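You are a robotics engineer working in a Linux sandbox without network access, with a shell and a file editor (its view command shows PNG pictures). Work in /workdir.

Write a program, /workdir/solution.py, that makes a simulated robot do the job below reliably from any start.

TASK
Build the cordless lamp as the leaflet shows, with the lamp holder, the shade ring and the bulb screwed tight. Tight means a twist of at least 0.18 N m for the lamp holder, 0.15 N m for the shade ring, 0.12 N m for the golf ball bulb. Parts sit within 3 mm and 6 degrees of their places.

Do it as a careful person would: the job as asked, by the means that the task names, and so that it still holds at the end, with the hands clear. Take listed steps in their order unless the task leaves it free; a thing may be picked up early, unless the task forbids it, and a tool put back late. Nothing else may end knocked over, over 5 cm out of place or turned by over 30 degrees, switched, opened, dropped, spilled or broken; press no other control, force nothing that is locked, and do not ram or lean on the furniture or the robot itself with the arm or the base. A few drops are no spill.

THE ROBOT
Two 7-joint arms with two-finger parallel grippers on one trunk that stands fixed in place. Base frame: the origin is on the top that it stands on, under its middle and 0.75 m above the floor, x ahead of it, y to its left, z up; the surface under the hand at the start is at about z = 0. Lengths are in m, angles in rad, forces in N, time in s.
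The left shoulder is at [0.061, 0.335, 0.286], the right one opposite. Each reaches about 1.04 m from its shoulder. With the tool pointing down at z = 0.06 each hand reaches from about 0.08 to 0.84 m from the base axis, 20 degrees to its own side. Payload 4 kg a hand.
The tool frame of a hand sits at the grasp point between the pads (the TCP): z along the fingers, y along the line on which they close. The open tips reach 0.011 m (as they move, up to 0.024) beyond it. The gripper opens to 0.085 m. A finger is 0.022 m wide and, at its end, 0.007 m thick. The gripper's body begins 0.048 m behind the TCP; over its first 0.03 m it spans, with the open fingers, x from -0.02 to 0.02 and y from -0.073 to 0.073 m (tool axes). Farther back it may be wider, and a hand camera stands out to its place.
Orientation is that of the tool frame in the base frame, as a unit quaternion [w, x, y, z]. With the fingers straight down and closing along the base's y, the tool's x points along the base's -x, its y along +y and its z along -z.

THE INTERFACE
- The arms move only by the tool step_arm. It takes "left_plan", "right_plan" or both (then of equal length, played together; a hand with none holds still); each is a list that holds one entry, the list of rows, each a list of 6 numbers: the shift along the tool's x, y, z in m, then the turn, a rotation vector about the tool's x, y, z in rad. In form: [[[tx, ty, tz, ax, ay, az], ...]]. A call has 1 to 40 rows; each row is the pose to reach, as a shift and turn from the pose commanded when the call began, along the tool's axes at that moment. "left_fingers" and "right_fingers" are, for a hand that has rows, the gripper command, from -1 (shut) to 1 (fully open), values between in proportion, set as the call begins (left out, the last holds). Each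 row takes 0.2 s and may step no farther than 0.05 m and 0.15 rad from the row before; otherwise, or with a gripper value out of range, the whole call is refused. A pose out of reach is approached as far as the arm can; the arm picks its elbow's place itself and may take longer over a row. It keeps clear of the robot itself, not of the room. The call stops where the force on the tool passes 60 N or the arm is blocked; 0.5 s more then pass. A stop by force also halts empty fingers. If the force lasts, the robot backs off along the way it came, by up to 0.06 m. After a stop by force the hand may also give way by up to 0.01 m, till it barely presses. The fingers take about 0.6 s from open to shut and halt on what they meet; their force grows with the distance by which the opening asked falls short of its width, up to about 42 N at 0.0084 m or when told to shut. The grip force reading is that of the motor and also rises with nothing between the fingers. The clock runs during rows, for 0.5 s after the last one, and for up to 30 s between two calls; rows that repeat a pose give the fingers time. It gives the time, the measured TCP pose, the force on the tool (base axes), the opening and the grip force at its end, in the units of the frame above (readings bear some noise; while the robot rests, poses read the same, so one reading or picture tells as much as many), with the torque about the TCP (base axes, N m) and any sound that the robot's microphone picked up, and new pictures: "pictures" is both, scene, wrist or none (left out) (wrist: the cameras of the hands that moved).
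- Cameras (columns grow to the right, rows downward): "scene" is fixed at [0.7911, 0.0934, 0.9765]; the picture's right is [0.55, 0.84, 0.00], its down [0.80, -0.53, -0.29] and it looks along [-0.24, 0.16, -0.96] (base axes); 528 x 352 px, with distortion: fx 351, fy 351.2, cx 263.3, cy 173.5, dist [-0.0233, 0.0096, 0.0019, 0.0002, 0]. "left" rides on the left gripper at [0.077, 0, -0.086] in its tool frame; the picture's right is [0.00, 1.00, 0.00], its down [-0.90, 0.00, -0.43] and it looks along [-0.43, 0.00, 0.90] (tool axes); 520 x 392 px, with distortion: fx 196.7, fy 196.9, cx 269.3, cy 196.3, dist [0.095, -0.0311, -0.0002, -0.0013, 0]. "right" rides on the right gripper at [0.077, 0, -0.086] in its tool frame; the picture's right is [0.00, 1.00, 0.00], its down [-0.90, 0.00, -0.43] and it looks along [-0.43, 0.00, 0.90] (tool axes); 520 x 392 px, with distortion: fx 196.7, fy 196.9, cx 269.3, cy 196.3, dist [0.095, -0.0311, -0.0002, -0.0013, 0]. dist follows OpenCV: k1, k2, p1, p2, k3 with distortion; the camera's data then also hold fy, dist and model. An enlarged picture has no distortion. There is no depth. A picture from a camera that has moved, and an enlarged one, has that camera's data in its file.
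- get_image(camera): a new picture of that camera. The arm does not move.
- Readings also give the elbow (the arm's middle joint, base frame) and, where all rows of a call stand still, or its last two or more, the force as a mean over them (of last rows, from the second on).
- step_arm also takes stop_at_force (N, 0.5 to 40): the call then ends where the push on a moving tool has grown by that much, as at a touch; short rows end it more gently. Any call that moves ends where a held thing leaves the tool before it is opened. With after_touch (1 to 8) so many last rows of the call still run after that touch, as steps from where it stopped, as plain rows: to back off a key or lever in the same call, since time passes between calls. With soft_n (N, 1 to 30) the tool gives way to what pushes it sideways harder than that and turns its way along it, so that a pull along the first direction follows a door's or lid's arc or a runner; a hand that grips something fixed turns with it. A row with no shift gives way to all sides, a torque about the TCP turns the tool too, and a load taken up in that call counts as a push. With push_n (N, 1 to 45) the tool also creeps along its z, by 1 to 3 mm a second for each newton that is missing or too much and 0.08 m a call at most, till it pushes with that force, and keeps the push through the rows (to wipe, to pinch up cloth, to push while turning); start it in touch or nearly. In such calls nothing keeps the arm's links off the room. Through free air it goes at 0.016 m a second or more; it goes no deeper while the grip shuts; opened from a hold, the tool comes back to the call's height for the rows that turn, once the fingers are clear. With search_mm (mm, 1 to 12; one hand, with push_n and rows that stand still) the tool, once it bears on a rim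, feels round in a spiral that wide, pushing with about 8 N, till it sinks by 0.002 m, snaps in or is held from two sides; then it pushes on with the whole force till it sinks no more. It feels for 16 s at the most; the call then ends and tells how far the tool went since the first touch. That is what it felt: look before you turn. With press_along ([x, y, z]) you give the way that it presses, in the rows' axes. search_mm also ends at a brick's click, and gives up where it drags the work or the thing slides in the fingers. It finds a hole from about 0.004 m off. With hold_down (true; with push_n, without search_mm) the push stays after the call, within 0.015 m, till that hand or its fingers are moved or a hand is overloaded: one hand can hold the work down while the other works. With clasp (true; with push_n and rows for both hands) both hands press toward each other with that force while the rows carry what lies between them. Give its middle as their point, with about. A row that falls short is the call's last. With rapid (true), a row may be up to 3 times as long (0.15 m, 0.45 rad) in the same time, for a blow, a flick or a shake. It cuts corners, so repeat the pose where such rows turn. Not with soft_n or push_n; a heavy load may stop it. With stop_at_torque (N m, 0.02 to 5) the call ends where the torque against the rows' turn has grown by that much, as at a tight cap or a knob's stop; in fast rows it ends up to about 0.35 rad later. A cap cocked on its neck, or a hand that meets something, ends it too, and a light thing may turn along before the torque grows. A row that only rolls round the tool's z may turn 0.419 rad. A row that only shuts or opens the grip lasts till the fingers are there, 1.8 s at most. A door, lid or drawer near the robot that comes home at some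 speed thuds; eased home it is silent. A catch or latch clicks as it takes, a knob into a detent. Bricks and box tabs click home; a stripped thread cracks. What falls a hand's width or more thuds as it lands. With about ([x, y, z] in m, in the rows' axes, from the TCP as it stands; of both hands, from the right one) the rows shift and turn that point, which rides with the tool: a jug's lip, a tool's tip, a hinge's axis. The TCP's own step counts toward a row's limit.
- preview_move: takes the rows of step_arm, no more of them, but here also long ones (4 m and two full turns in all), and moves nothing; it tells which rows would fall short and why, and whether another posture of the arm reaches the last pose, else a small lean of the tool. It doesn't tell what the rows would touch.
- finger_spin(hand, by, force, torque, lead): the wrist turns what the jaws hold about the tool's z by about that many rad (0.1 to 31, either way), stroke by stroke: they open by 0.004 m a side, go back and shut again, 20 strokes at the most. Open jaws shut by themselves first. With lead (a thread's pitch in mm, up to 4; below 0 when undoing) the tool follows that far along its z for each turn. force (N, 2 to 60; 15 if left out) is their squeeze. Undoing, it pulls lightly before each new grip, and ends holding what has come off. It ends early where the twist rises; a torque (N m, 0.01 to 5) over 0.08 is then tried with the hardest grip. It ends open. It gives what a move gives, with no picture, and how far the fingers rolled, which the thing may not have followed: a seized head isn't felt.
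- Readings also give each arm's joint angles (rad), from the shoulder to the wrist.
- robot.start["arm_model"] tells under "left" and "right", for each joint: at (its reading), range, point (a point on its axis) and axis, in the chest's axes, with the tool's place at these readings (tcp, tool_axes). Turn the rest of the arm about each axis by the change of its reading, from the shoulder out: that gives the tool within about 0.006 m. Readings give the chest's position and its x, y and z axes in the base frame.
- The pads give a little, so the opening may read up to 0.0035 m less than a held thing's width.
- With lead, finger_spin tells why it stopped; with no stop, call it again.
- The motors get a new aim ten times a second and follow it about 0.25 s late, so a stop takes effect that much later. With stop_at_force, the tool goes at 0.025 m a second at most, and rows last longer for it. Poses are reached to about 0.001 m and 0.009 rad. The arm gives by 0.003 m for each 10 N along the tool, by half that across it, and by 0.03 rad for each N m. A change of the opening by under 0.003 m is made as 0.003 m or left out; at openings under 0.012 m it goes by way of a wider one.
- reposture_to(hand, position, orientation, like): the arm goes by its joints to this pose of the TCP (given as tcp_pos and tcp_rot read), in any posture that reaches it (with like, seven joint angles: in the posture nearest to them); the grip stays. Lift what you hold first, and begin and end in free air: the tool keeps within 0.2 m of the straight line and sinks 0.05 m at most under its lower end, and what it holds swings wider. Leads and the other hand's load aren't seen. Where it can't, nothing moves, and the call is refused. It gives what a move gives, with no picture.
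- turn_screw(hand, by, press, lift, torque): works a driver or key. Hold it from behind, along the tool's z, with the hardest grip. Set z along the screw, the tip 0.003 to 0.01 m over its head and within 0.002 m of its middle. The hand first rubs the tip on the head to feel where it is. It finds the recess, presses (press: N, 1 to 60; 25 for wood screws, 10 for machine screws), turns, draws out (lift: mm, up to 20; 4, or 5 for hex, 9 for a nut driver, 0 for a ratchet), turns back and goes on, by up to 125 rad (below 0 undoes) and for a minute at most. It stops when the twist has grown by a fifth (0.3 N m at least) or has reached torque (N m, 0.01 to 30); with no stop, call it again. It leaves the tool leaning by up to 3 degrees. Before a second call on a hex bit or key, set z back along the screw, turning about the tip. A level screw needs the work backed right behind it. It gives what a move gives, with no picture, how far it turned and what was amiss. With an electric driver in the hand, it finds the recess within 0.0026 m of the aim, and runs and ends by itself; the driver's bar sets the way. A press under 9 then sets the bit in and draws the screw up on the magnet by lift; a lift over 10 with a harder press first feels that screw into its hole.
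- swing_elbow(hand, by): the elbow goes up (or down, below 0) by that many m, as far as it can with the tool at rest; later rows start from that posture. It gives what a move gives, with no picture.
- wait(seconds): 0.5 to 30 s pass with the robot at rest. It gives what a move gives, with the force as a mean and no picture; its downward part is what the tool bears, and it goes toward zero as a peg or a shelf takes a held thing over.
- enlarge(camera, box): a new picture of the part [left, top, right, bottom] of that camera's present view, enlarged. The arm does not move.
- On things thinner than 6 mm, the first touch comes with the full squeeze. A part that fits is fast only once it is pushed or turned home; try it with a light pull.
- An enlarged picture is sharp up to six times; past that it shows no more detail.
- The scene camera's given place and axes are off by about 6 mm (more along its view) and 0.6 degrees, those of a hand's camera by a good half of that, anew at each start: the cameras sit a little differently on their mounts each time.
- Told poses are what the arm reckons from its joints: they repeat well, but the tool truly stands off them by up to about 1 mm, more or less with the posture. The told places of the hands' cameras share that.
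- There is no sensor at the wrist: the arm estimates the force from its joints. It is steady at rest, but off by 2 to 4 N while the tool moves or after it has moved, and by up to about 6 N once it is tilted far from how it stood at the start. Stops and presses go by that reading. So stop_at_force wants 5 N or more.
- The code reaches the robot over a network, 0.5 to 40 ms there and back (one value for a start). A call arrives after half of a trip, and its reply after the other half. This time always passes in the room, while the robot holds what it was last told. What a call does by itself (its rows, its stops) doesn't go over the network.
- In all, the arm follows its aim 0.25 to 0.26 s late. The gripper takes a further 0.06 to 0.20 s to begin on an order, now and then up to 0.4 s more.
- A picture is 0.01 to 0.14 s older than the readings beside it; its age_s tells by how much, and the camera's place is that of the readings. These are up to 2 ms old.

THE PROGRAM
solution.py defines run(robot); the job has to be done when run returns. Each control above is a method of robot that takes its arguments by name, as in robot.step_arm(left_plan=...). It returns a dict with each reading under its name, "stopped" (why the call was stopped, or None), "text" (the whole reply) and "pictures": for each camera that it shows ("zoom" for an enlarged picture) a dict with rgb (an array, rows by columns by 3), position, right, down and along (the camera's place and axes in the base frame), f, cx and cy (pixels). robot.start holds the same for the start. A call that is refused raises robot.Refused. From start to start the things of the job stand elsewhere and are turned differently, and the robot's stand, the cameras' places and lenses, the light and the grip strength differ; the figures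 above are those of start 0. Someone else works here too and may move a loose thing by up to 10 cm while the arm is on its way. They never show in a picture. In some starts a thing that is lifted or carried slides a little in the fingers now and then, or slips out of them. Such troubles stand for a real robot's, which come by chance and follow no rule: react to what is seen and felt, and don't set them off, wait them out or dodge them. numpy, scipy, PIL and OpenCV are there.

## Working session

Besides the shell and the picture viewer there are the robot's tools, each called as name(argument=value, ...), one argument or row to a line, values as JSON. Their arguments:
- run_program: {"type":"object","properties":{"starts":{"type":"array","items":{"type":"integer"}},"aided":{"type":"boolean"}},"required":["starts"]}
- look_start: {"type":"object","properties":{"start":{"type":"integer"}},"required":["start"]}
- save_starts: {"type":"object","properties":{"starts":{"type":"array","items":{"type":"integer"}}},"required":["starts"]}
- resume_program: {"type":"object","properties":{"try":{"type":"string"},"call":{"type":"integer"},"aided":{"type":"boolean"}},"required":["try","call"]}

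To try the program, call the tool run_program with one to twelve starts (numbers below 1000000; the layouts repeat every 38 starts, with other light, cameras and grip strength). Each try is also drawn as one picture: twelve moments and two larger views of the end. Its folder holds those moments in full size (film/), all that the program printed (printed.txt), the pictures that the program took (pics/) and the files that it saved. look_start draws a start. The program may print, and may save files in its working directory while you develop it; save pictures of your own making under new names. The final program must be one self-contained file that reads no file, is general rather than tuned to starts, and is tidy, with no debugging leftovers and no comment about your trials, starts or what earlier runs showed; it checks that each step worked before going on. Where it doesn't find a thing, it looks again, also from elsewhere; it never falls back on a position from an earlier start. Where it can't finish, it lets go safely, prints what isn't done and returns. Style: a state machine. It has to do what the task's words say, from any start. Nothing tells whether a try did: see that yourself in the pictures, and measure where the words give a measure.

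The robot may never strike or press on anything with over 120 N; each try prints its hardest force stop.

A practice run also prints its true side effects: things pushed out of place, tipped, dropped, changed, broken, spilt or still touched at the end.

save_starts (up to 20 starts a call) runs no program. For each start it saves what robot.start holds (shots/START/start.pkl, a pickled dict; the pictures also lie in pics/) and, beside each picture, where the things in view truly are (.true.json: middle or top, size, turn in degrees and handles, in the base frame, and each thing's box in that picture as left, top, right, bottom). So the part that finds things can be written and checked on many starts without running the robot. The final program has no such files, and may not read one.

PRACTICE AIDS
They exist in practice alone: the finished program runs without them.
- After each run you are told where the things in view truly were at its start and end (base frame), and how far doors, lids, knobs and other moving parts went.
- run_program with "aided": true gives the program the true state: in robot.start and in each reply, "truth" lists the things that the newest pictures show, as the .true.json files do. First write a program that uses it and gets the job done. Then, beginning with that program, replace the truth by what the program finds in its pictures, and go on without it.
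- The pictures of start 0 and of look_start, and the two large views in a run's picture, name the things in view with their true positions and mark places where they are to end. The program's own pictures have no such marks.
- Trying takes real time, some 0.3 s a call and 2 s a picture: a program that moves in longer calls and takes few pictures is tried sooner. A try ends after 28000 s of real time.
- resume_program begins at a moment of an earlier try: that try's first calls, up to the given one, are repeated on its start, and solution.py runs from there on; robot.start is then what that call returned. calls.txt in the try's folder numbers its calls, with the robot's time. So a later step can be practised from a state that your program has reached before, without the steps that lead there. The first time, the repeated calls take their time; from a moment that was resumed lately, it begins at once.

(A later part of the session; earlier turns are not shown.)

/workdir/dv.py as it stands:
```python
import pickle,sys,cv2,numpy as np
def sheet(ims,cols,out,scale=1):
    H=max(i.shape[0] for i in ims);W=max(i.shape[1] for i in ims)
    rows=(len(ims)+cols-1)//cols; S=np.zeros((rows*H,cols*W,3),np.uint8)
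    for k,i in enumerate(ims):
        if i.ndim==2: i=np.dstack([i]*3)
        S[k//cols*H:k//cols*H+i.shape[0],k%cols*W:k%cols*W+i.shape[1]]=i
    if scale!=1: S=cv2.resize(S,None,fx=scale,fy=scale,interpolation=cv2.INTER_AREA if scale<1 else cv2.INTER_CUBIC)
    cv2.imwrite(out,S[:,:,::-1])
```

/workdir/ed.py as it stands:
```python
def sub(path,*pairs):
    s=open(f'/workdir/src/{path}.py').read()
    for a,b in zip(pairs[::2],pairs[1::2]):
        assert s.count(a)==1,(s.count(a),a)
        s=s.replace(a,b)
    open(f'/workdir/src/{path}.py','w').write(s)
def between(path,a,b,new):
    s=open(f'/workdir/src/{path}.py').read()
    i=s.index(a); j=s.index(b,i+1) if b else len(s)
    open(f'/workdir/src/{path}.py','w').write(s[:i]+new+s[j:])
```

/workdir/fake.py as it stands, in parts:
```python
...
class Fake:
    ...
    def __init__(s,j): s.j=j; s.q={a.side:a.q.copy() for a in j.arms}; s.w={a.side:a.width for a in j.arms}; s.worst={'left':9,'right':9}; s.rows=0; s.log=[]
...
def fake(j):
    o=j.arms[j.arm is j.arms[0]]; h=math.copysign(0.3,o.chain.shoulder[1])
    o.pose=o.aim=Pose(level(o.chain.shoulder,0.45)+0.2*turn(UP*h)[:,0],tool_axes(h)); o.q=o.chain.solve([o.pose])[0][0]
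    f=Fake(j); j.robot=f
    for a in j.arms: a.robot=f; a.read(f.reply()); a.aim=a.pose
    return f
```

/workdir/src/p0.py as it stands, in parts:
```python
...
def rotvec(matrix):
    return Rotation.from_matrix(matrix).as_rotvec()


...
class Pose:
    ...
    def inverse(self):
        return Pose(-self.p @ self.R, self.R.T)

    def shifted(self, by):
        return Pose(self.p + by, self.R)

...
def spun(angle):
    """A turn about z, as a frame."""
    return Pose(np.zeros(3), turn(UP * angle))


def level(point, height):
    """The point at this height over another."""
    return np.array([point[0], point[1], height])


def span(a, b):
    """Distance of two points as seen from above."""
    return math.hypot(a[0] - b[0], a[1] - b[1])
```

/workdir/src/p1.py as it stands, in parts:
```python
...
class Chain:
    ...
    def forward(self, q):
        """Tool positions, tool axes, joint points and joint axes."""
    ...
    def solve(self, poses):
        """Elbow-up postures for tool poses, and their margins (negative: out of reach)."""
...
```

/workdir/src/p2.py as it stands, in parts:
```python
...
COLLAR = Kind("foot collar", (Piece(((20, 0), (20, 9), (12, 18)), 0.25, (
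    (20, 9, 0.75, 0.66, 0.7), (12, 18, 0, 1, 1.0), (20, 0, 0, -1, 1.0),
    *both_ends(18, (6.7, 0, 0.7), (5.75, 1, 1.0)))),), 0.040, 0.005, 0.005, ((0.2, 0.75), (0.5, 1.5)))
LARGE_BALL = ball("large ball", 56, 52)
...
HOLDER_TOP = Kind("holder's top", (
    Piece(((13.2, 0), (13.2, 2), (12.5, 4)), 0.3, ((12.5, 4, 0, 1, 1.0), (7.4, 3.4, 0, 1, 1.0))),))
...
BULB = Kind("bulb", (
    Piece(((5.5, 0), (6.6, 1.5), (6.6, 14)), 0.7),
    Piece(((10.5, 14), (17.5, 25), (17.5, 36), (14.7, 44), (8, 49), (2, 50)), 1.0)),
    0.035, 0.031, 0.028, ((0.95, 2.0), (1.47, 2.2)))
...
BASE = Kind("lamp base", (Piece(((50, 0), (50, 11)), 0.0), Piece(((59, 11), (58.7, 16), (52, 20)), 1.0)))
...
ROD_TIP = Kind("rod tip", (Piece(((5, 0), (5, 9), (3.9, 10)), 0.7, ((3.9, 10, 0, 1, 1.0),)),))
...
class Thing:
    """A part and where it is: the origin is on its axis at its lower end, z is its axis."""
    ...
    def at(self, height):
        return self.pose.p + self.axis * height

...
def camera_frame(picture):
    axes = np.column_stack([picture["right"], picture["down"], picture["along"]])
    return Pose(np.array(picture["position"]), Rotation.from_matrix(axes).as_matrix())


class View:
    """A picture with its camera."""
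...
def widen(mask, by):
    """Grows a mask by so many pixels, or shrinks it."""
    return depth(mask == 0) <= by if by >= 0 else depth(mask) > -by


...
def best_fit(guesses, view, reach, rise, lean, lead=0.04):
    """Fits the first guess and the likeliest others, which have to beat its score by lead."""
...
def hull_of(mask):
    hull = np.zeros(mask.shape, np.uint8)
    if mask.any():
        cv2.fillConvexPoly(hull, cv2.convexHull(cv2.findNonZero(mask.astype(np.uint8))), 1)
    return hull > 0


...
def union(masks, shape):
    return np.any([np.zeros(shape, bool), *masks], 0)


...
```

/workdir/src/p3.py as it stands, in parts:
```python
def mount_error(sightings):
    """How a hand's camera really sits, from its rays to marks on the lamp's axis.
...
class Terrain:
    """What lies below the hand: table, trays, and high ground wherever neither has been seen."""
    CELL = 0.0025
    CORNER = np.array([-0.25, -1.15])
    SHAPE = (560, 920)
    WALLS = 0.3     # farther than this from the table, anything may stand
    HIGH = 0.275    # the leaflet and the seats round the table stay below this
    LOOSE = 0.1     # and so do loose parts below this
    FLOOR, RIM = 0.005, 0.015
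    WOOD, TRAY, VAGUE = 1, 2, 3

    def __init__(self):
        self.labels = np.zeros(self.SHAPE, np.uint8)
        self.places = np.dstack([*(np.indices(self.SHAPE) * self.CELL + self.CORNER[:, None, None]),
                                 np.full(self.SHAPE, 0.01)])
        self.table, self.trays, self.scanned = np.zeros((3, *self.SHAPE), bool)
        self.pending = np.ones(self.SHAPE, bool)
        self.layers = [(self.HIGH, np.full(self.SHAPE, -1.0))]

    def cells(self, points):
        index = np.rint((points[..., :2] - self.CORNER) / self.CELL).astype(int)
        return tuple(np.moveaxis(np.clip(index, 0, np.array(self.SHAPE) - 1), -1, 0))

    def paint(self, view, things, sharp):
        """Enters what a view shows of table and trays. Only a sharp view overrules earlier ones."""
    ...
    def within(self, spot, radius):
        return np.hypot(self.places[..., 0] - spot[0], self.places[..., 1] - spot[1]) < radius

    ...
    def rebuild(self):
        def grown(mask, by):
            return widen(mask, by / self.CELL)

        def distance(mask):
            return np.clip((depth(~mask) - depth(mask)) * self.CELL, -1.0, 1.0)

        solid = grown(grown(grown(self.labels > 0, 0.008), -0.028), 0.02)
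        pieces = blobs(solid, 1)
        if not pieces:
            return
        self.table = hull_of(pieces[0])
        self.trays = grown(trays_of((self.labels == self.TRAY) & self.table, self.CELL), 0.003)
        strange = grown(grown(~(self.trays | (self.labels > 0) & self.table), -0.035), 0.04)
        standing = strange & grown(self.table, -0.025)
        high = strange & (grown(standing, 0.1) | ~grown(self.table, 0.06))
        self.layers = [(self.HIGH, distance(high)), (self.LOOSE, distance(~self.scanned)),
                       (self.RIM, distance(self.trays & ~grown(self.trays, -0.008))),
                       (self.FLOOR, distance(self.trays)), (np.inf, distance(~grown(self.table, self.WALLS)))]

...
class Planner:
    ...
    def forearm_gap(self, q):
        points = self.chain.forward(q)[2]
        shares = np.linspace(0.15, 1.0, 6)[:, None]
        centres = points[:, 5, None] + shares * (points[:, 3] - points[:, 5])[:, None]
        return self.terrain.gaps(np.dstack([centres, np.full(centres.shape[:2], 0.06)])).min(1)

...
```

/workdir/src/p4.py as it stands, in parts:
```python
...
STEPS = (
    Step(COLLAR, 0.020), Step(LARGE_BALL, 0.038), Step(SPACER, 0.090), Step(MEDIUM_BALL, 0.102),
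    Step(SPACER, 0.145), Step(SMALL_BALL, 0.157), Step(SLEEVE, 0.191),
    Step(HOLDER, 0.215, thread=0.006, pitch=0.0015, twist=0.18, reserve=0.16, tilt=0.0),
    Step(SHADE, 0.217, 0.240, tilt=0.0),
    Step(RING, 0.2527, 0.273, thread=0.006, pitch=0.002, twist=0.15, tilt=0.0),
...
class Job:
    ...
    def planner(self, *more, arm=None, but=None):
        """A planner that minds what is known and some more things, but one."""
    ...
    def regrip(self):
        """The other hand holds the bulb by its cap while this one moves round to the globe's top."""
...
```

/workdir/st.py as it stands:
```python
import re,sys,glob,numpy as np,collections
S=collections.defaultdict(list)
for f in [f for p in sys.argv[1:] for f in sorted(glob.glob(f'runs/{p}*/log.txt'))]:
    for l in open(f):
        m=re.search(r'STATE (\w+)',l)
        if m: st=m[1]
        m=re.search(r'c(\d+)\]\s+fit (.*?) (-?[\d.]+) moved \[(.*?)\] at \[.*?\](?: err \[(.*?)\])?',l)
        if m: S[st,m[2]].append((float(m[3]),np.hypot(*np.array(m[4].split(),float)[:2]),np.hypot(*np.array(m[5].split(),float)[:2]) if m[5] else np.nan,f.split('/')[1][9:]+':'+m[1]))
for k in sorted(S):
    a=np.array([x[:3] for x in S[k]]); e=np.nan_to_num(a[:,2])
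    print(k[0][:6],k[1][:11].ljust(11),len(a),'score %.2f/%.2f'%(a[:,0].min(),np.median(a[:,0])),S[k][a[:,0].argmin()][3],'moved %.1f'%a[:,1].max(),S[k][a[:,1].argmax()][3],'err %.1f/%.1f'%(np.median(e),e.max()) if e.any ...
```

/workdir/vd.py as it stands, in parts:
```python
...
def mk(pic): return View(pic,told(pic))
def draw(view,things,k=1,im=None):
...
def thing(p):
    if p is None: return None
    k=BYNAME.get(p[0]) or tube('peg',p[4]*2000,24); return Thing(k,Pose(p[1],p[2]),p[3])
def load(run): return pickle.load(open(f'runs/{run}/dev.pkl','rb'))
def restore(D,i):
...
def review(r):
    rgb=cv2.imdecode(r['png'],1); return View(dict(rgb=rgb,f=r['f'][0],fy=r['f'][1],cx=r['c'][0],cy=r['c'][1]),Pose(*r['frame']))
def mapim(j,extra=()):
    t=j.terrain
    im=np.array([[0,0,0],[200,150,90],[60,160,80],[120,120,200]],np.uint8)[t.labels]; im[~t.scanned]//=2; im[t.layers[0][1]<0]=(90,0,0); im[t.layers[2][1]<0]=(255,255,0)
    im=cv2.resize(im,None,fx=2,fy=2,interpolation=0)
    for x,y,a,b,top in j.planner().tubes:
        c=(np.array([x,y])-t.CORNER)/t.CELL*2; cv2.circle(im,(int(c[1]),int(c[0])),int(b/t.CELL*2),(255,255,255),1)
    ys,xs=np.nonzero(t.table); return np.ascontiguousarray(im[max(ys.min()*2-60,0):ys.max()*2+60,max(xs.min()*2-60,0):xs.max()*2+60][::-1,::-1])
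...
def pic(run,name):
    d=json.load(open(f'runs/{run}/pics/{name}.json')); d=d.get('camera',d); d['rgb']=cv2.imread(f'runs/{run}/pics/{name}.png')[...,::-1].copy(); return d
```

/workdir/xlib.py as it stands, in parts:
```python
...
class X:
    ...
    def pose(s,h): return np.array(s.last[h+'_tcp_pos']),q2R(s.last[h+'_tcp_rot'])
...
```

View /workdir/v/a.png

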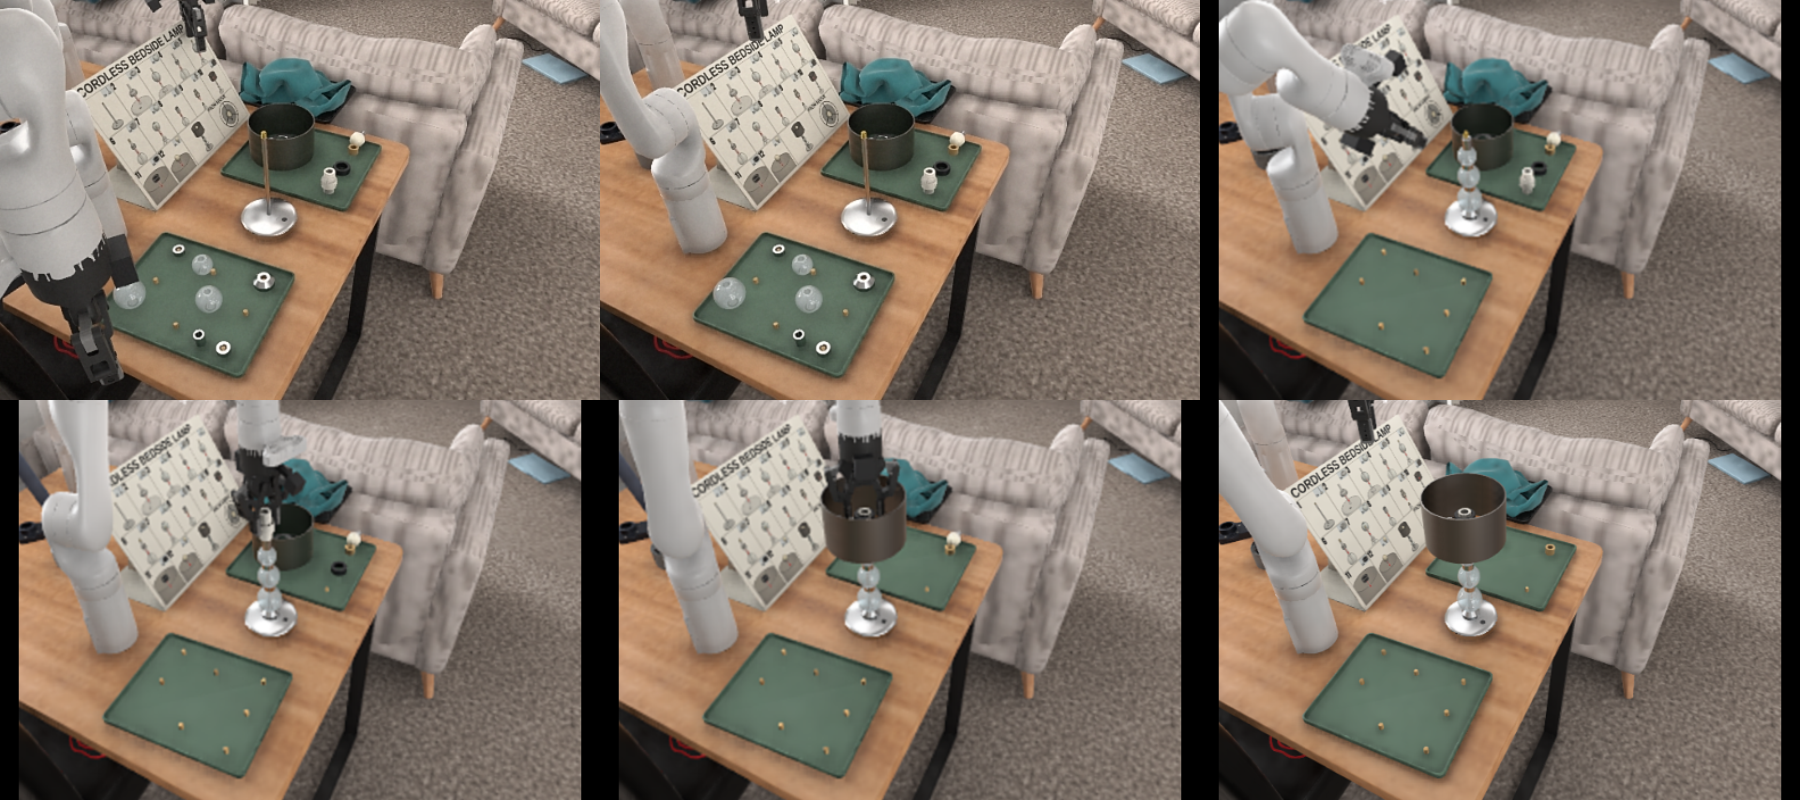

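```bash
cd /workdir && cat > t40.py <<'E'
from fake import *
import os
def terrain_of(run,side):
    T=Terrain(); out=[]
    fs=sorted(os.path.basename(f)[:-4] for f in glob.glob(f'runs/{run}/pics/*.png'))
    for a,b in zip(fs,fs[1:]):
        if a.endswith('zoom') and b.endswith(side) and int(b[:3])==int(a[:3])+1:
            T.paint(mk(pic(run,a)),[],True); T.paint(mk(pic(run,b)),[],False)
    return T
D=load('022_start16'); i=[i for i,s in enumerate(D['snap']) if s['state']=='regrip'][0]
j=restore(D,i); m0=mapim(j)
j.terrain=terrain_of('027_start54','right'); m1=mapim(j)
xs=j.terrain.places[j.terrain.table]; print(xs.min(0),xs.max(0)); print(j.axis)
sheet([cv2.resize(m,(900,600)) for m in (m0,m1)],2,'v/a.png',1.0)
a=j.arm
v=mk(pic('027_start54','487_zoom')); a.pose=v.frame@a.mount.inverse; a.q=a.chain.solve([a.pose])[0][0]
print(j.held.pose.p,j.held.axis)
seen=best_fit([Thing(BULB,a.pose@j.held.pose)],v,0.008,0.0012,0.1); print(seen.score,seen.middle,seen.axis)
j.held=j.taken=Thing(BULB,a.pose.inverse@seen.pose)
f=fake(j); j.inspect=lambda:True; tr=j.travel; res=[]
j.travel=lambda *a,**k:(res.append(tr(*a,**k)),res[-1])[1]
j.regrip(); print(res,f.log)
E
python3 t40.py; sed -n 432,438p runs/027_start54/calls.txt
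```

```text
[-0.24 -0.82  0.01] [0.81 0.31 0.01]
[ 0.39 -0.43  0.  ]
[ 0.03 -0.    0.01] [-0.99  0.04  0.1 ]
0.5255437451812814 [ 0.59 -0.05  0.46] [ 0.27 -0.96 -0.07]
[np.True_, False, np.True_] [('right', array([0.6, 0.4, 0. , 1. , 0.2, 1.3, 1.2]))]
432 842.8 s step_arm
433 844.1 s step_arm
434 846.1 s step_arm
435 847.8 s step_arm
436 847.8 s enlarge
437 852.6 s step_arm
438 852.7 s enlarge
```

View /workdir/v/a.png

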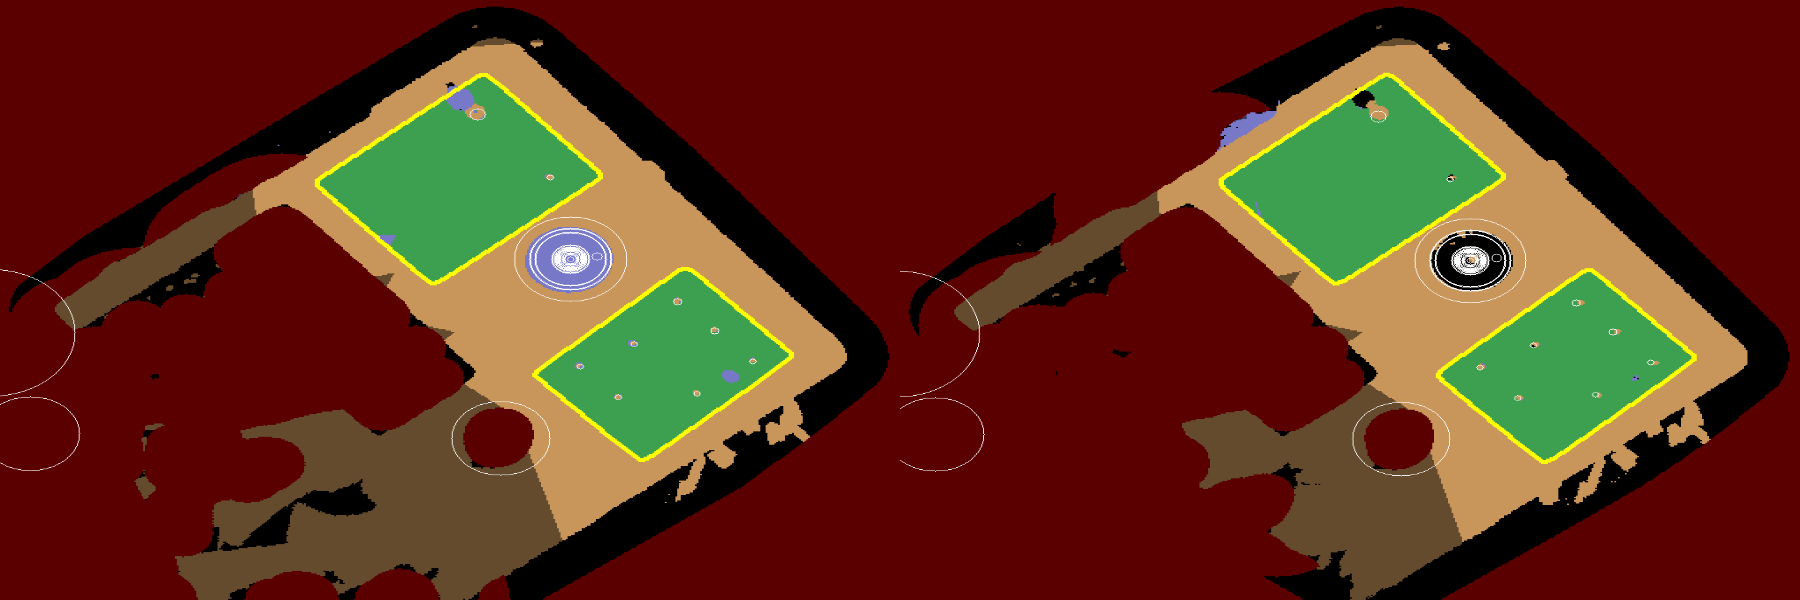

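```bash
cd /workdir && cat >> t40.py <<'E'
h=j.arms[0]; P=j.planner(arm=h); print('elbow',h.chain.forward(h.q[None])[2][0,3],'forearm gap',P.forearm_gap(h.q[None]))
W=j.terrain.layers[-1][1]
for nm,p in (('elbow',h.chain.forward(h.q[None])[2][0,3]),('hand',h.pose.p),('waiting',np.array([.55,.1,.46])),('wrist',np.array([.5,.4,.46]))): print(nm,W[j.terrain.cells(p)])
j.terrain.layers.pop(); res.clear(); j.regrip(); print(res)
E
python3 t40.py; sed -n '/^def load_shape/,/^class Terrain/p' src/p3.py
python3 - <<'E'
from vd import *
ims=[]
for n in ('112','116','118','128','131','133'):
    p=pic('027_start55',n+'_zoom'); im=p['rgb'].copy(); cv2.putText(im,n,(5,15),0,.5,(255,255,0),1); ims.append(cv2.resize(im,(520,392)))
sheet(ims,3,'v/b.png',1.0)
E
```

```text
[-0.24 -0.82  0.01] [0.81 0.31 0.01]
[ 0.39 -0.43  0.  ]
[ 0.03 -0.    0.01] [-0.99  0.04  0.1 ]
0.5255437451812814 [ 0.59 -0.05  0.46] [ 0.27 -0.96 -0.07]
[np.True_, False, np.True_] [('right', array([0.6, 0.4, 0. , 1. , 0.2, 1.3, 1.2]))]
elbow [-0.04  0.3   0.69] forearm gap [0.01]
elbow 0.06896557
hand 0.2110835
waiting 0.25869867
wrist 0.09724325
[np.True_, np.True_, np.True_]
def load_shape(held):
    """Spheres that cover a held thing, in the tool frame."""
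    points = np.vstack([held.kind.cloud * [share, share, 1] for share in (1.0, 0.66, 0.33)])
    return np.column_stack([held.pose.to_base(points), np.zeros(len(points))])


def columns(thing):
    """Upright tubes (x, y, inner radius, outer radius, top) that cover a thing."""
    if thing.kind is SHADE:
        return [(*thing.middle[:2], 0.0777, SHADE.radius, thing.cloud()[:, 2].max()),
                (*thing.middle[:2], -1.0, SHADE.radius, thing.at(0.0355)[2])]
    lean = math.hypot(*thing.axis[:2])
    rims = [(thing.at(h / 1000), r / 1000) for piece in thing.kind.pieces
            for r, h in piece.profile[::-1][::1 + len(piece.profile) // 8]]
    if lean < 0.02 and len(rims) <= 4:
        return [(*thing.middle[:2], -1.0, thing.kind.radius, max(at[2] for at, _ in rims))]
    return [(*at[:2], -1.0, radius, at[2] + radius * lean) for at, radius in rims]


class Terrain:
```

View /workdir/v/b.png

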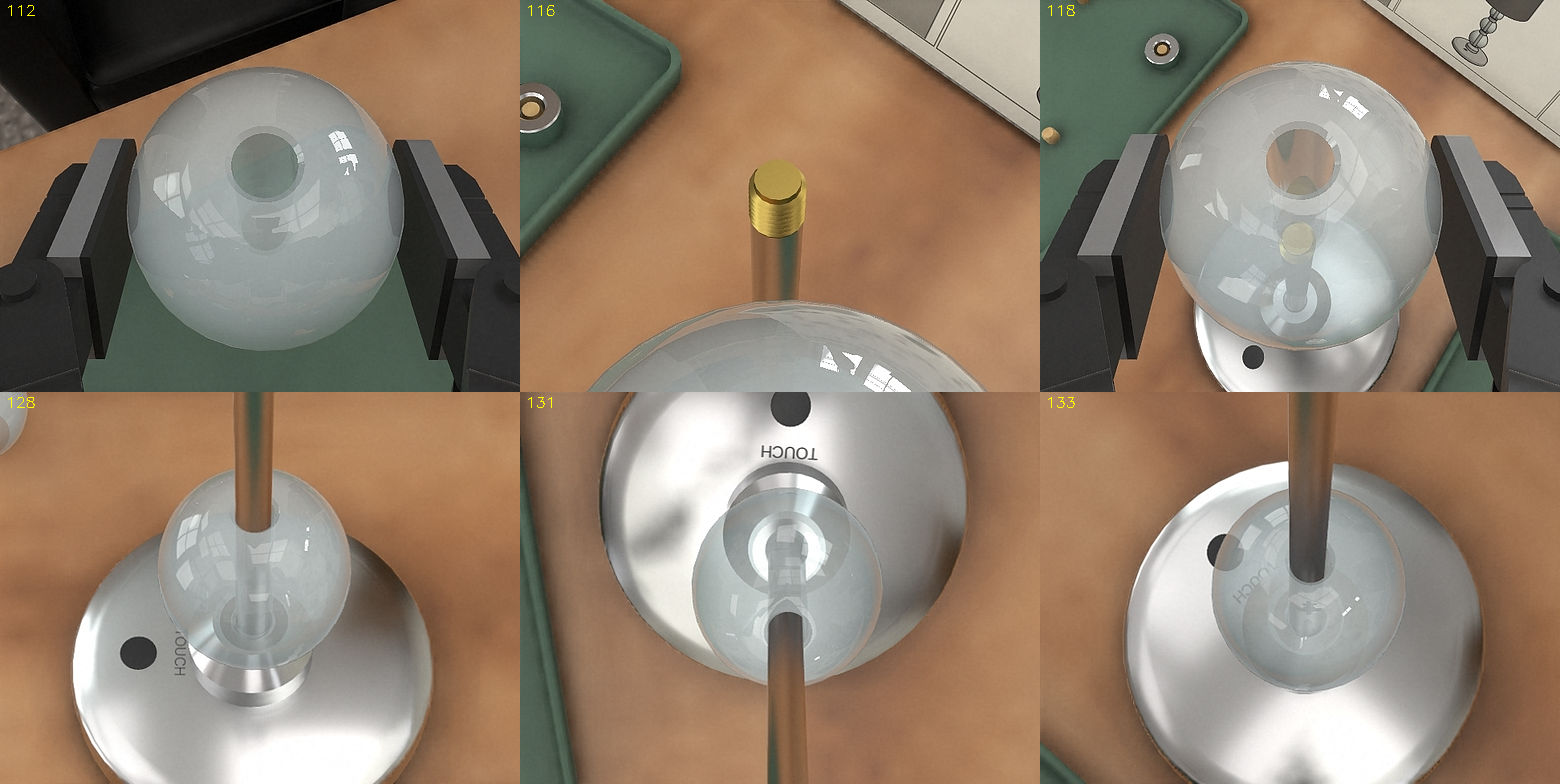

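```bash
cd /workdir && cat > t41.py <<'E'
from vd import *
run='027_start55'
S=pickle.load(open('shots/17/start.pkl','rb'))
tr=json.load(open(glob.glob('shots/17/pics/*scene.true.json')[0]))
tr=tr if isinstance(tr,list) else tr.get('things',tr)
b=[t for t in tr if t['name']=='lamp base'][0]; print(b)
ax=level(b['centre'],0)
tip=Thing(ROD_TIP,spun(0).shifted(level(ax,0.218))); base=Thing(BASE,spun(0).shifted(ax))
sg=[]
ims=[]
for n,k in (('015',tip),('016',base),('018',tip),('021',tip),('022',base),('024',tip),('025',base),('028',tip),('030',tip),('031',base)):
    v=mk(pic(run,n+'_zoom')); s=best_fit([k],v,0.02,0.0002 if k is tip else 0.01,0.002); print(n,round(s.score,2),s.middle*1000)
    sg.append((v.frame,s.at(ROD_TIP.height),0.228) if k is tip else (v.frame,s.at(0.014),0.014))
err,axis=mount_error(sg); print(err.p*1000,rotvec(err.R)*1000,axis*1000)
def V(n): p=pic(run,n+'_zoom'); return View(p,camera_frame(p)@err)
for n,k,z,r in (('079',ROD_TIP,.218,.012),('092',COLLAR,.02,.008),('094',COLLAR,.02,.008),('097',COLLAR,.02,.008),('116',ROD_TIP,.218,.012),('128',LARGE_BALL,.038,.008),('131',LARGE_BALL,.038,.008),('133',LARGE_BALL,.038,.008)):
    v=V(n); s=best_fit([Thing(k,spun(0).shifted(level(axis,z)))],v,r,0.0002,0.002); print(n,k.name,round(s.score,2),s.middle*1000,(s.middle-axis)[:2]*1000,s.axis); ims.append(draw(v,[s]))
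    if k is ROD_TIP: axis=level(s.middle,0)
sheet(ims,4,'v/b.png',1.0)
E
python3 t41.py
```

```text
{'name': 'lamp base', 'centre': [0.472, 0.244, 0.114], 'size': [0.12, 0.12, 0.228], 'yaw': 121.0, 'tilt': 0, 'foot_top_z': [0.0, 0.228], 'box': [257, 112, 304, 177]}
015 0.67 [474.3  245.45 223.01]
016 0.89 [473.23 243.58  10.6 ]
018 0.86 [473.15 243.69 223.  ]
021 0.78 [472.94 239.45 223.01]
022 0.88 [471.17 239.16  10.82]
024 0.83 [472.96 239.91 223.01]
025 0.92 [471.18 238.91   9.54]
028 0.86 [471.3  242.89 223.01]
030 0.69 [467.88 242.2  223.  ]
031 0.9 [467.31 242.07   8.86]
[-1.1   3.47  0.77] [ 5.44 -4.11 -0.56] [470.59 242.32   0.  ]
079 rod tip 0.73 [472.62 244.69 223.  ] [2.04 2.37] [-0. -0.  1.]
092 foot collar 0.49 [475.76 241.43  29.07] [ 3.13 -3.26] [-0.  0.  1.]
094 foot collar 0.66 [471.58 241.14  29.05] [-1.04 -3.55] [0. 0. 1.]
097 foot collar 0.61 [471.27 241.8   29.01] [-1.35 -2.89] [ 0. -0.  1.]
116 rod tip 0.72 [472.59 244.56 223.01] [-0.04 -0.13] [-0. -0.  1.]
128 large ball 0.62 [475.58 241.93  64.06] [ 2.99 -2.63] [-0.  0.  1.]
131 large ball 0.63 [471.52 240.92  63.99] [-1.07 -3.65] [0. 0. 1.]
133 large ball 0.64 [470.   241.58  64.01] [-2.58 -2.98] [ 0. -0.  1.]
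```

View /workdir/v/b.png

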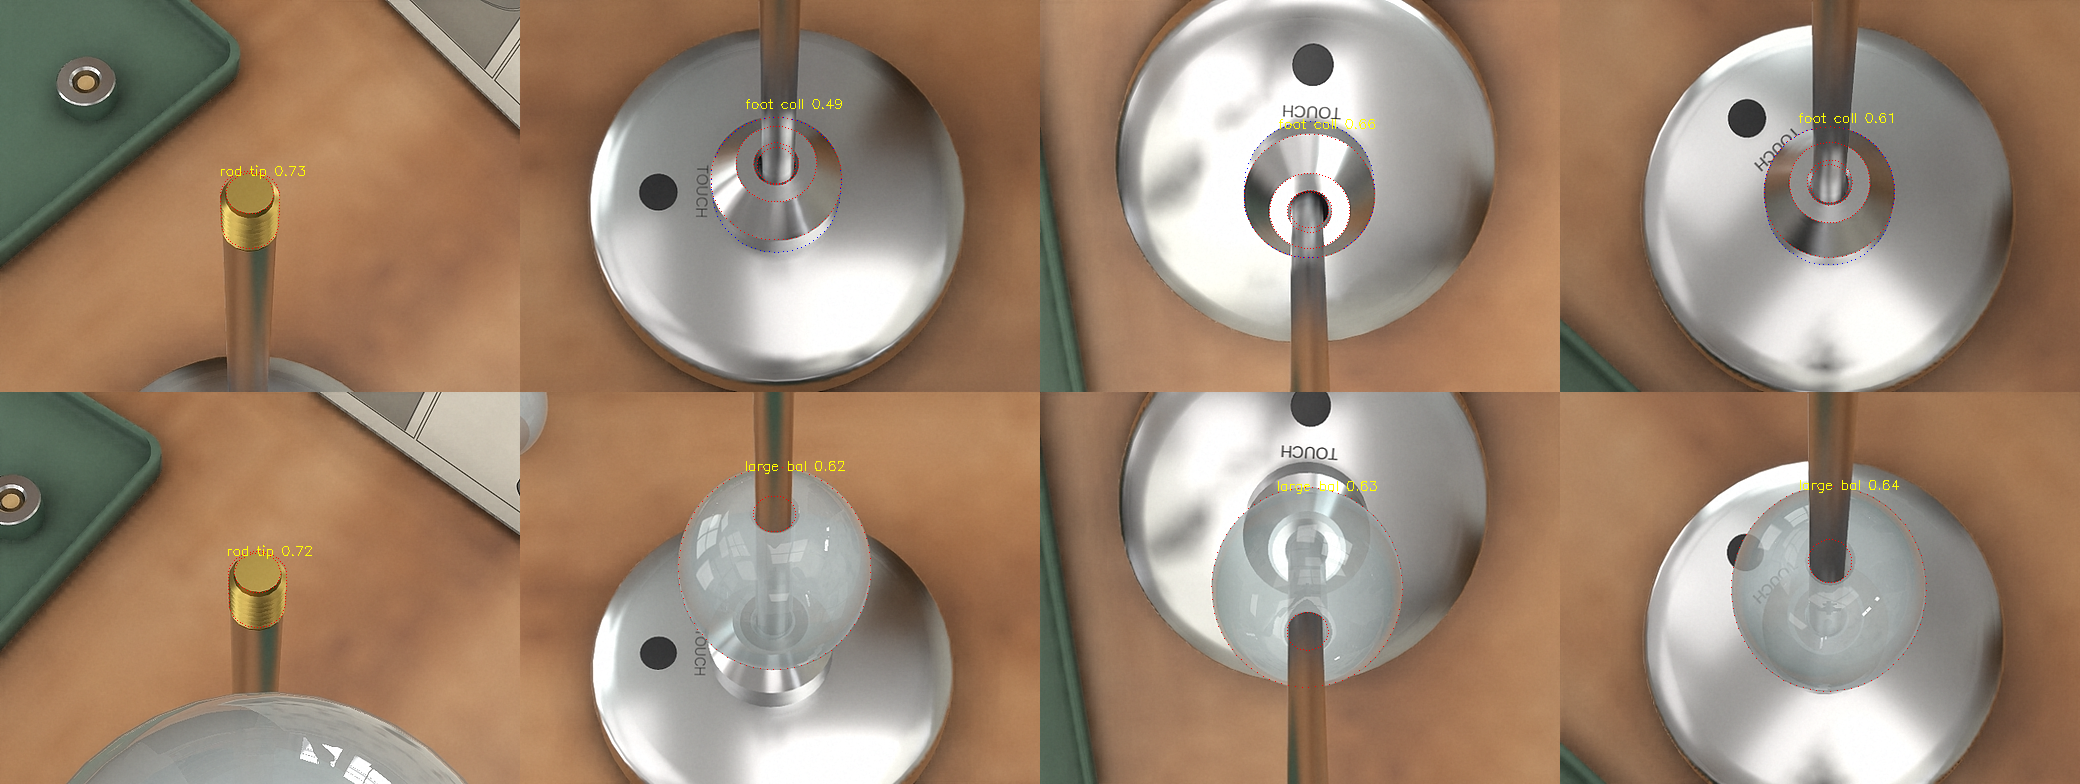

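```bash
cd /workdir
cat > t42.py <<'E'
from vd import *
from collections import defaultdict
R=defaultdict(list)
for run in sorted(glob.glob('runs/02[236]_*')):
    D=load(run[5:]); S=D['snap']
    for i,s in enumerate(S[:-1]):
        if s['state']!='check': continue
        for n,r in enumerate([r for r in D['rec'] if s['call']<r['call']<=S[i+1]['call'] and r['tag']=='fit']):
            v=review(r); seen=thing(r['found'][0]); ax=s['axis']; d=s['done']
            on=lambda k,z:Thing(k,spun(0).shifted(level(ax,z)))
            L=[on(BASE,0),on(BASE,0)]+[on(t.kind,t.seat) for t in STEPS[:d]]
            row=[n,seen.score,span(seen.middle,ax)*1000]
            for u in (L[-1],L[-2] if d<8 else on(HOLDER_TOP,.269)):
                f=best_fit([u],v,0.008,0.0002,0.002); row+=[f.score,span(f.middle,seen.middle)*1000]
            R[d].append(row)
for d in sorted(R):
    A=np.array(R[d]); q=lambda c,p:np.percentile(A[:,c],p)
    print(f'{STEPS[d].kind.name:12}',len(A),'relooks',int((A[:,0]>0).sum()),'score',q(1,[0,10,50]),'abs',q(2,[50,90,100]),'| under',q(3,[0,50]),q(4,[50,90,100]),'| next',q(5,[0,50]),q(6,[50,90,100]))
E
time python3 t42.py
```

```text
foot collar  35 relooks 0 score [0.48 0.5  0.54] abs [0.9  1.53 2.54] | under [0.61 0.71] [0.8  1.28 1.45] | next [0.61 0.71] [0.8  1.28 1.45]
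large ball   35 relooks 0 score [0.47 0.52 0.59] abs [0.9  1.92 2.35] | under [0.19 0.3 ] [0.9  1.59 1.71] | next [0.44 0.47] [0.97 1.27 1.32]
spacer       35 relooks 0 score [0.5  0.53 0.58] abs [0.55 1.49 2.47] | under [0.28 0.47] [0.92 1.74 1.84] | next [0.18 0.27] [0.92 1.51 1.73]
medium ball  35 relooks 0 score [0.55 0.61 0.64] abs [0.79 1.33 1.93] | under [0.2  0.33] [0.97 1.6  1.91] | next [0.16 0.27] [1.13 1.81 2.63]
spacer       35 relooks 0 score [0.5  0.52 0.57] abs [0.66 1.05 1.82] | under [0.27 0.47] [0.82 1.41 1.82] | next [0.22 0.32] [0.86 1.6  1.9 ]
small ball   35 relooks 0 score [0.52 0.59 0.63] abs [0.54 0.98 1.26] | under [0.18 0.31] [0.9  1.67 6.94] | next [0.23 0.29] [0.66 1.46 1.59]
neck sleeve  35 relooks 0 score [0.53 0.57 0.62] abs [0.57 0.99 1.19] | under [0.34 0.41] [0.67 1.29 1.61] | next [0.21 0.37] [0.69 1.26 1.68]
lamp holder  35 relooks 0 score [0.75 0.78 0.81] abs [0.87 1.46 1.83] | under [0.13 0.18] [2.05 2.64 2.9 ] | next [0.19 0.26] [1.13 2.77 3.35]
shade        36 relooks 1 score [0.59 0.62 0.67] abs [1.12 1.73 3.59] | under [0.58 0.69] [1.31 1.86 2.15] | next [0.76 0.89] [1.32 1.87 2.14]
shade ring   35 relooks 0 score [0.61 0.64 0.71] abs [0.46 0.93 1.09] | under [0.17 0.21] [8.5  8.92 9.81] | next [0.96 0.98] [0.59 0.63 0.65]
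bulb         35 relooks 0 score [0.51 0.66 0.72] abs [0.77 1.48 2.08] | under [0.24 0.31] [0.57 0.8  1.05] | next [0.16 0.22] [ 5.31  5.6  10.28]
real	0m46.234s
user	1m10.797s
sys	0m1.022s
```

```bash
cd /workdir && cp -r src old/src_027 && python3 st.py 026 | cut -c1-170 | head -30; python3 - <<'E'
from ed import *
sub('p3','''    def __init__(self):
        self.labels''','''    def __init__(self, feet):
        self.labels''','''        self.pending = np.ones(self.SHAPE, bool)
''','''        self.pending = np.ones(self.SHAPE, bool)
        self.feet = union([self.within(foot, 0.07) for foot in feet], self.SHAPE)
''','''        self.layers = [(self.HIGH, distance(high)),''','''        room = grown(hull_of(self.table | self.feet), self.WALLS)
        self.layers = [(self.HIGH, distance(high)),''','distance(~grown(self.table, self.WALLS))','distance(~room)',
'# farther than this from the table, anything may stand','# farther than this from table and robot, anything may stand')
sub('p4','Terrain()','Terrain([arm.chain.shoulder for arm in self.arms])')
E
sed -i 's/T=Terrain()/T=Terrain([a.chain.shoulder for a in j.arms])/' t40.py; python3 t40.py | tail -8
cat > t43.py <<'E'
from fake import *
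# wall margin of the hand-over, with the table as mapped and with only its sharply scanned part
for run in sorted(glob.glob('runs/02[236]_*')):
    D=load(run[5:]); I=[i for i,s in enumerate(D['snap']) if s['state']=='regrip']
    if not I: print(run[5:],'-'); continue
    out=[]
    for cut in (0,1):
        j=restore(D,I[0]); t=j.terrain
        if cut: t.labels[~widen(t.scanned,0.1/t.CELL)]=0; t.rebuild()
        W=t.layers.pop()[1]
        f=fake(j); j.inspect=lambda:True; m=[9]; st=f.step_arm
        def spy(**k):
            r=st(**k)
            for a in j.arms:
                p,R,P,_=a.chain.forward(f.q[a.side][None]); m[0]=min(m[0],W[t.cells(np.vstack([P[0,[3,5]],p]))].min())
            return r
        f.step_arm=spy; j.regrip(); out.append(round(float(m[0]),2))
    print(run[5:],j.arm.side,j.axis[:2],out)
E
python3 t43.py
```

```text
align bulb        13 score 0.65/0.75 49:490 moved 1.4 45:485 err 0.8/1.0
align foot collar 12 score 0.84/0.87 48:72 moved 0.7 45:90 err 0.6/1.1
align holder's to 36 score 0.64/0.85 108:363 moved 1.3 45:481 err 0.5/1.7
align lamp holder 14 score 0.39/0.56 50:260 moved 7.9 50:260 err 1.0/8.3
align large ball  12 score 0.63/0.72 108:89 moved 0.5 42:96 err 0.5/0.9
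align medium ball 14 score 0.59/0.77 108:145 moved 1.0 108:143 err 0.5/1.1
align neck sleeve 12 score 0.76/0.83 74:222 moved 0.2 45:255 err 0.5/1.2
align rod tip     97 score 0.50/0.73 51:247 moved 2.1 45:279 err 0.6/1.7
align shade       15 score 0.54/0.64 52:356 moved 3.5 108:365 err 0.9/1.7
align shade ring  12 score 0.59/0.70 52:382 moved 0.5 48:399 err 0.6/1.6
align small ball  16 score 0.54/0.75 48:210 moved 1.1 108:198 err 0.5/1.1
align spacer      24 score 0.46/0.82 50:122 moved 3.4 50:122 err 0.5/4.7
calibr lamp base   48 score 0.68/0.87 42:25 moved 13.5 45:12 err 3.3/10.1
calibr rod tip     72 score 0.57/0.77 51:24 moved 27.4 49:12 err 2.7/28.8
check bulb        12 score 0.66/0.71 45:531 moved 1.5 45:531 err 0.8/1.8
check foot collar 12 score 0.49/0.53 49:77 moved 1.4 108:72 err 0.6/1.9
check lamp holder 12 score 0.75/0.80 51:328 moved 1.9 45:352 err 0.8/1.4
check large ball  12 score 0.47/0.57 108:98 moved 2.1 45:125 err 0.8/2.0
check medium ball 12 score 0.55/0.63 41:153 moved 1.2 45:179 err 0.7/1.1
check neck sleeve 12 score 0.56/0.64 45:264 moved 1.0 57:235 err 0.7/1.1
check shade       13 score 0.59/0.66 52:365 moved 3.5 45:381 err 0.7/1.6
check shade ring  12 score 0.61/0.70 48:456 moved 1.1 53:435 err 0.5/1.6
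check small ball  12 score 0.52/0.64 51:206 moved 1.1 45:236 err 0.8/1.1
check spacer      24 score 0.51/0.58 42:187 moved 1.8 45:152 err 0.6/1.3
find_l lamp base   12 score 0.81/0.91 49:10 moved 1.7 108:9 err 3.3/8.7
grasp bulb        37 score 0.01/0.65 41:450 moved 13.3 48:481 err 0.9/70.9
grasp foot collar 26 score 0.80/0.83 41:52 moved 1.7 45:54 err 0.6/1.5
grasp lamp holder 24 score 0.56/0.74 49:263 moved 2.0 41:246 err 0.6/1.6
grasp large ball  24 score 0.72/0.88 45:112 moved 1.6 45:106 err 0.7/1.5
grasp medium ball 24 score 0.72/0.89 45:160 moved 1.6 51:137 err 0.5/1.3
0.5255437451812814 [ 0.59 -0.05  0.46] [ 0.27 -0.96 -0.07]
[np.True_, np.True_, np.True_] [('right', array([0.6, 0.4, 0. , 1. , 0.2, 1.3, 1.2])), ('left', array([-0.3,  0.5, -0. ,  1.8, -1.6,  1.5,  1.2])), ('left', array([-0.3,  0.5, -0. ,  1.8, -1.6,  1.5,  1.2])), ('left', array([-0.1,  0.5, -0.1,  1.8, -1.7,  1.3,  1.2])), ('left', array([-0. ,  0.5, -0.1,  1.7, -1.8,  1.2,  1.2])), ('left', array([-0. ,  0.5, -0.1,  1.7, -1.8,  1.2,  1.2])), ('right', array([0.6, 0.4, 0. , 1. , 0.2, 1.3, 1.2])), ('right', array([-0.3,  0.9, -0.5,  1.1, -1.2,  1.7,  2.4])), ('right', array([-0.3,  0.9, -0.5,  1.1, -1.2,  1.7,  2.4])), ('left', array([-0. ,  0.5, -0.1,  1.7, -1.8,  1.2,  1.2])), ('left', array([-0.3,  0.5, -0.1,  1.8, -1.6,  1.5,  1.2])), ('left', array([-0.3, -0.2,  0. ,  1.6,  0. ,  1.8,  0. ]))]
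elbow [-0.04  0.31  0.69] forearm gap [0.04]
elbow 0.3096066
hand 0.24233241
waiting 0.25963917
wrist 0.09724325
[False, np.True_]
022_start10 right [ 0.49 -0.35] [0.19, 0.14]
022_start11 -
022_start13 left [0.53 0.33] [0.16, 0.13]
022_start14 left [0.46 0.17] [0.18, 0.17]
022_start15 right [ 0.4 -0.3] [0.13, 0.13]
022_start16 right [ 0.39 -0.43] [0.1, 0.05]
022_start17 left [0.48 0.24] [0.16, 0.16]
022_start18 right [ 0.5  -0.36] [0.21, 0.13]
022_start21 right [ 0.52 -0.32] [0.18, 0.14]
022_start3 left [0.47 0.22] [0.16, 0.14]
022_start4 -
022_start7 right [ 0.38 -0.32] [0.1, 0.08]
023_start11 left [0.4  0.17] [0.15, 0.14]
023_start20 -
023_start22 left [0.4  0.19] [0.13, 0.13]
023_start23 right [ 0.35 -0.25] [0.12, 0.12]
023_start24 right [ 0.46 -0.31] [0.14, 0.13]
023_start25 left [0.5  0.29] [0.17, 0.14]
023_start26 left [0.43 0.29] [0.17, 0.14]
023_start27 right [ 0.49 -0.48] [0.21, 0.08]
023_start28 right [ 0.4  -0.44] [0.11, 0.05]
023_start29 left [0.46 0.31] [0.23, 0.15]
023_start30 left [0.49 0.28] [0.18, 0.15]
023_start31 right [ 0.38 -0.27] [0.12, 0.11]
026_start108 left [0.5  0.27] [0.14, 0.13]
026_start41 left [0.47 0.22] [0.16, 0.14]
026_start42 -
026_start45 right [ 0.38 -0.32] [0.11, 0.07]
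026_start48 right [ 0.49 -0.36] [0.19, 0.14]
026_start49 left [0.41 0.17] [0.15, 0.14]
026_start50 right [ 0.34 -0.3 ] [0.14, 0.13]
026_start51 left [0.53 0.33] [0.17, 0.13]
026_start52 left [0.47 0.17] [0.17, 0.17]
026_start53 right [ 0.4  -0.31] [0.13, 0.13]
026_start57 -
026_start74 left [0.52 0.27] [0.15, 0.13]
```

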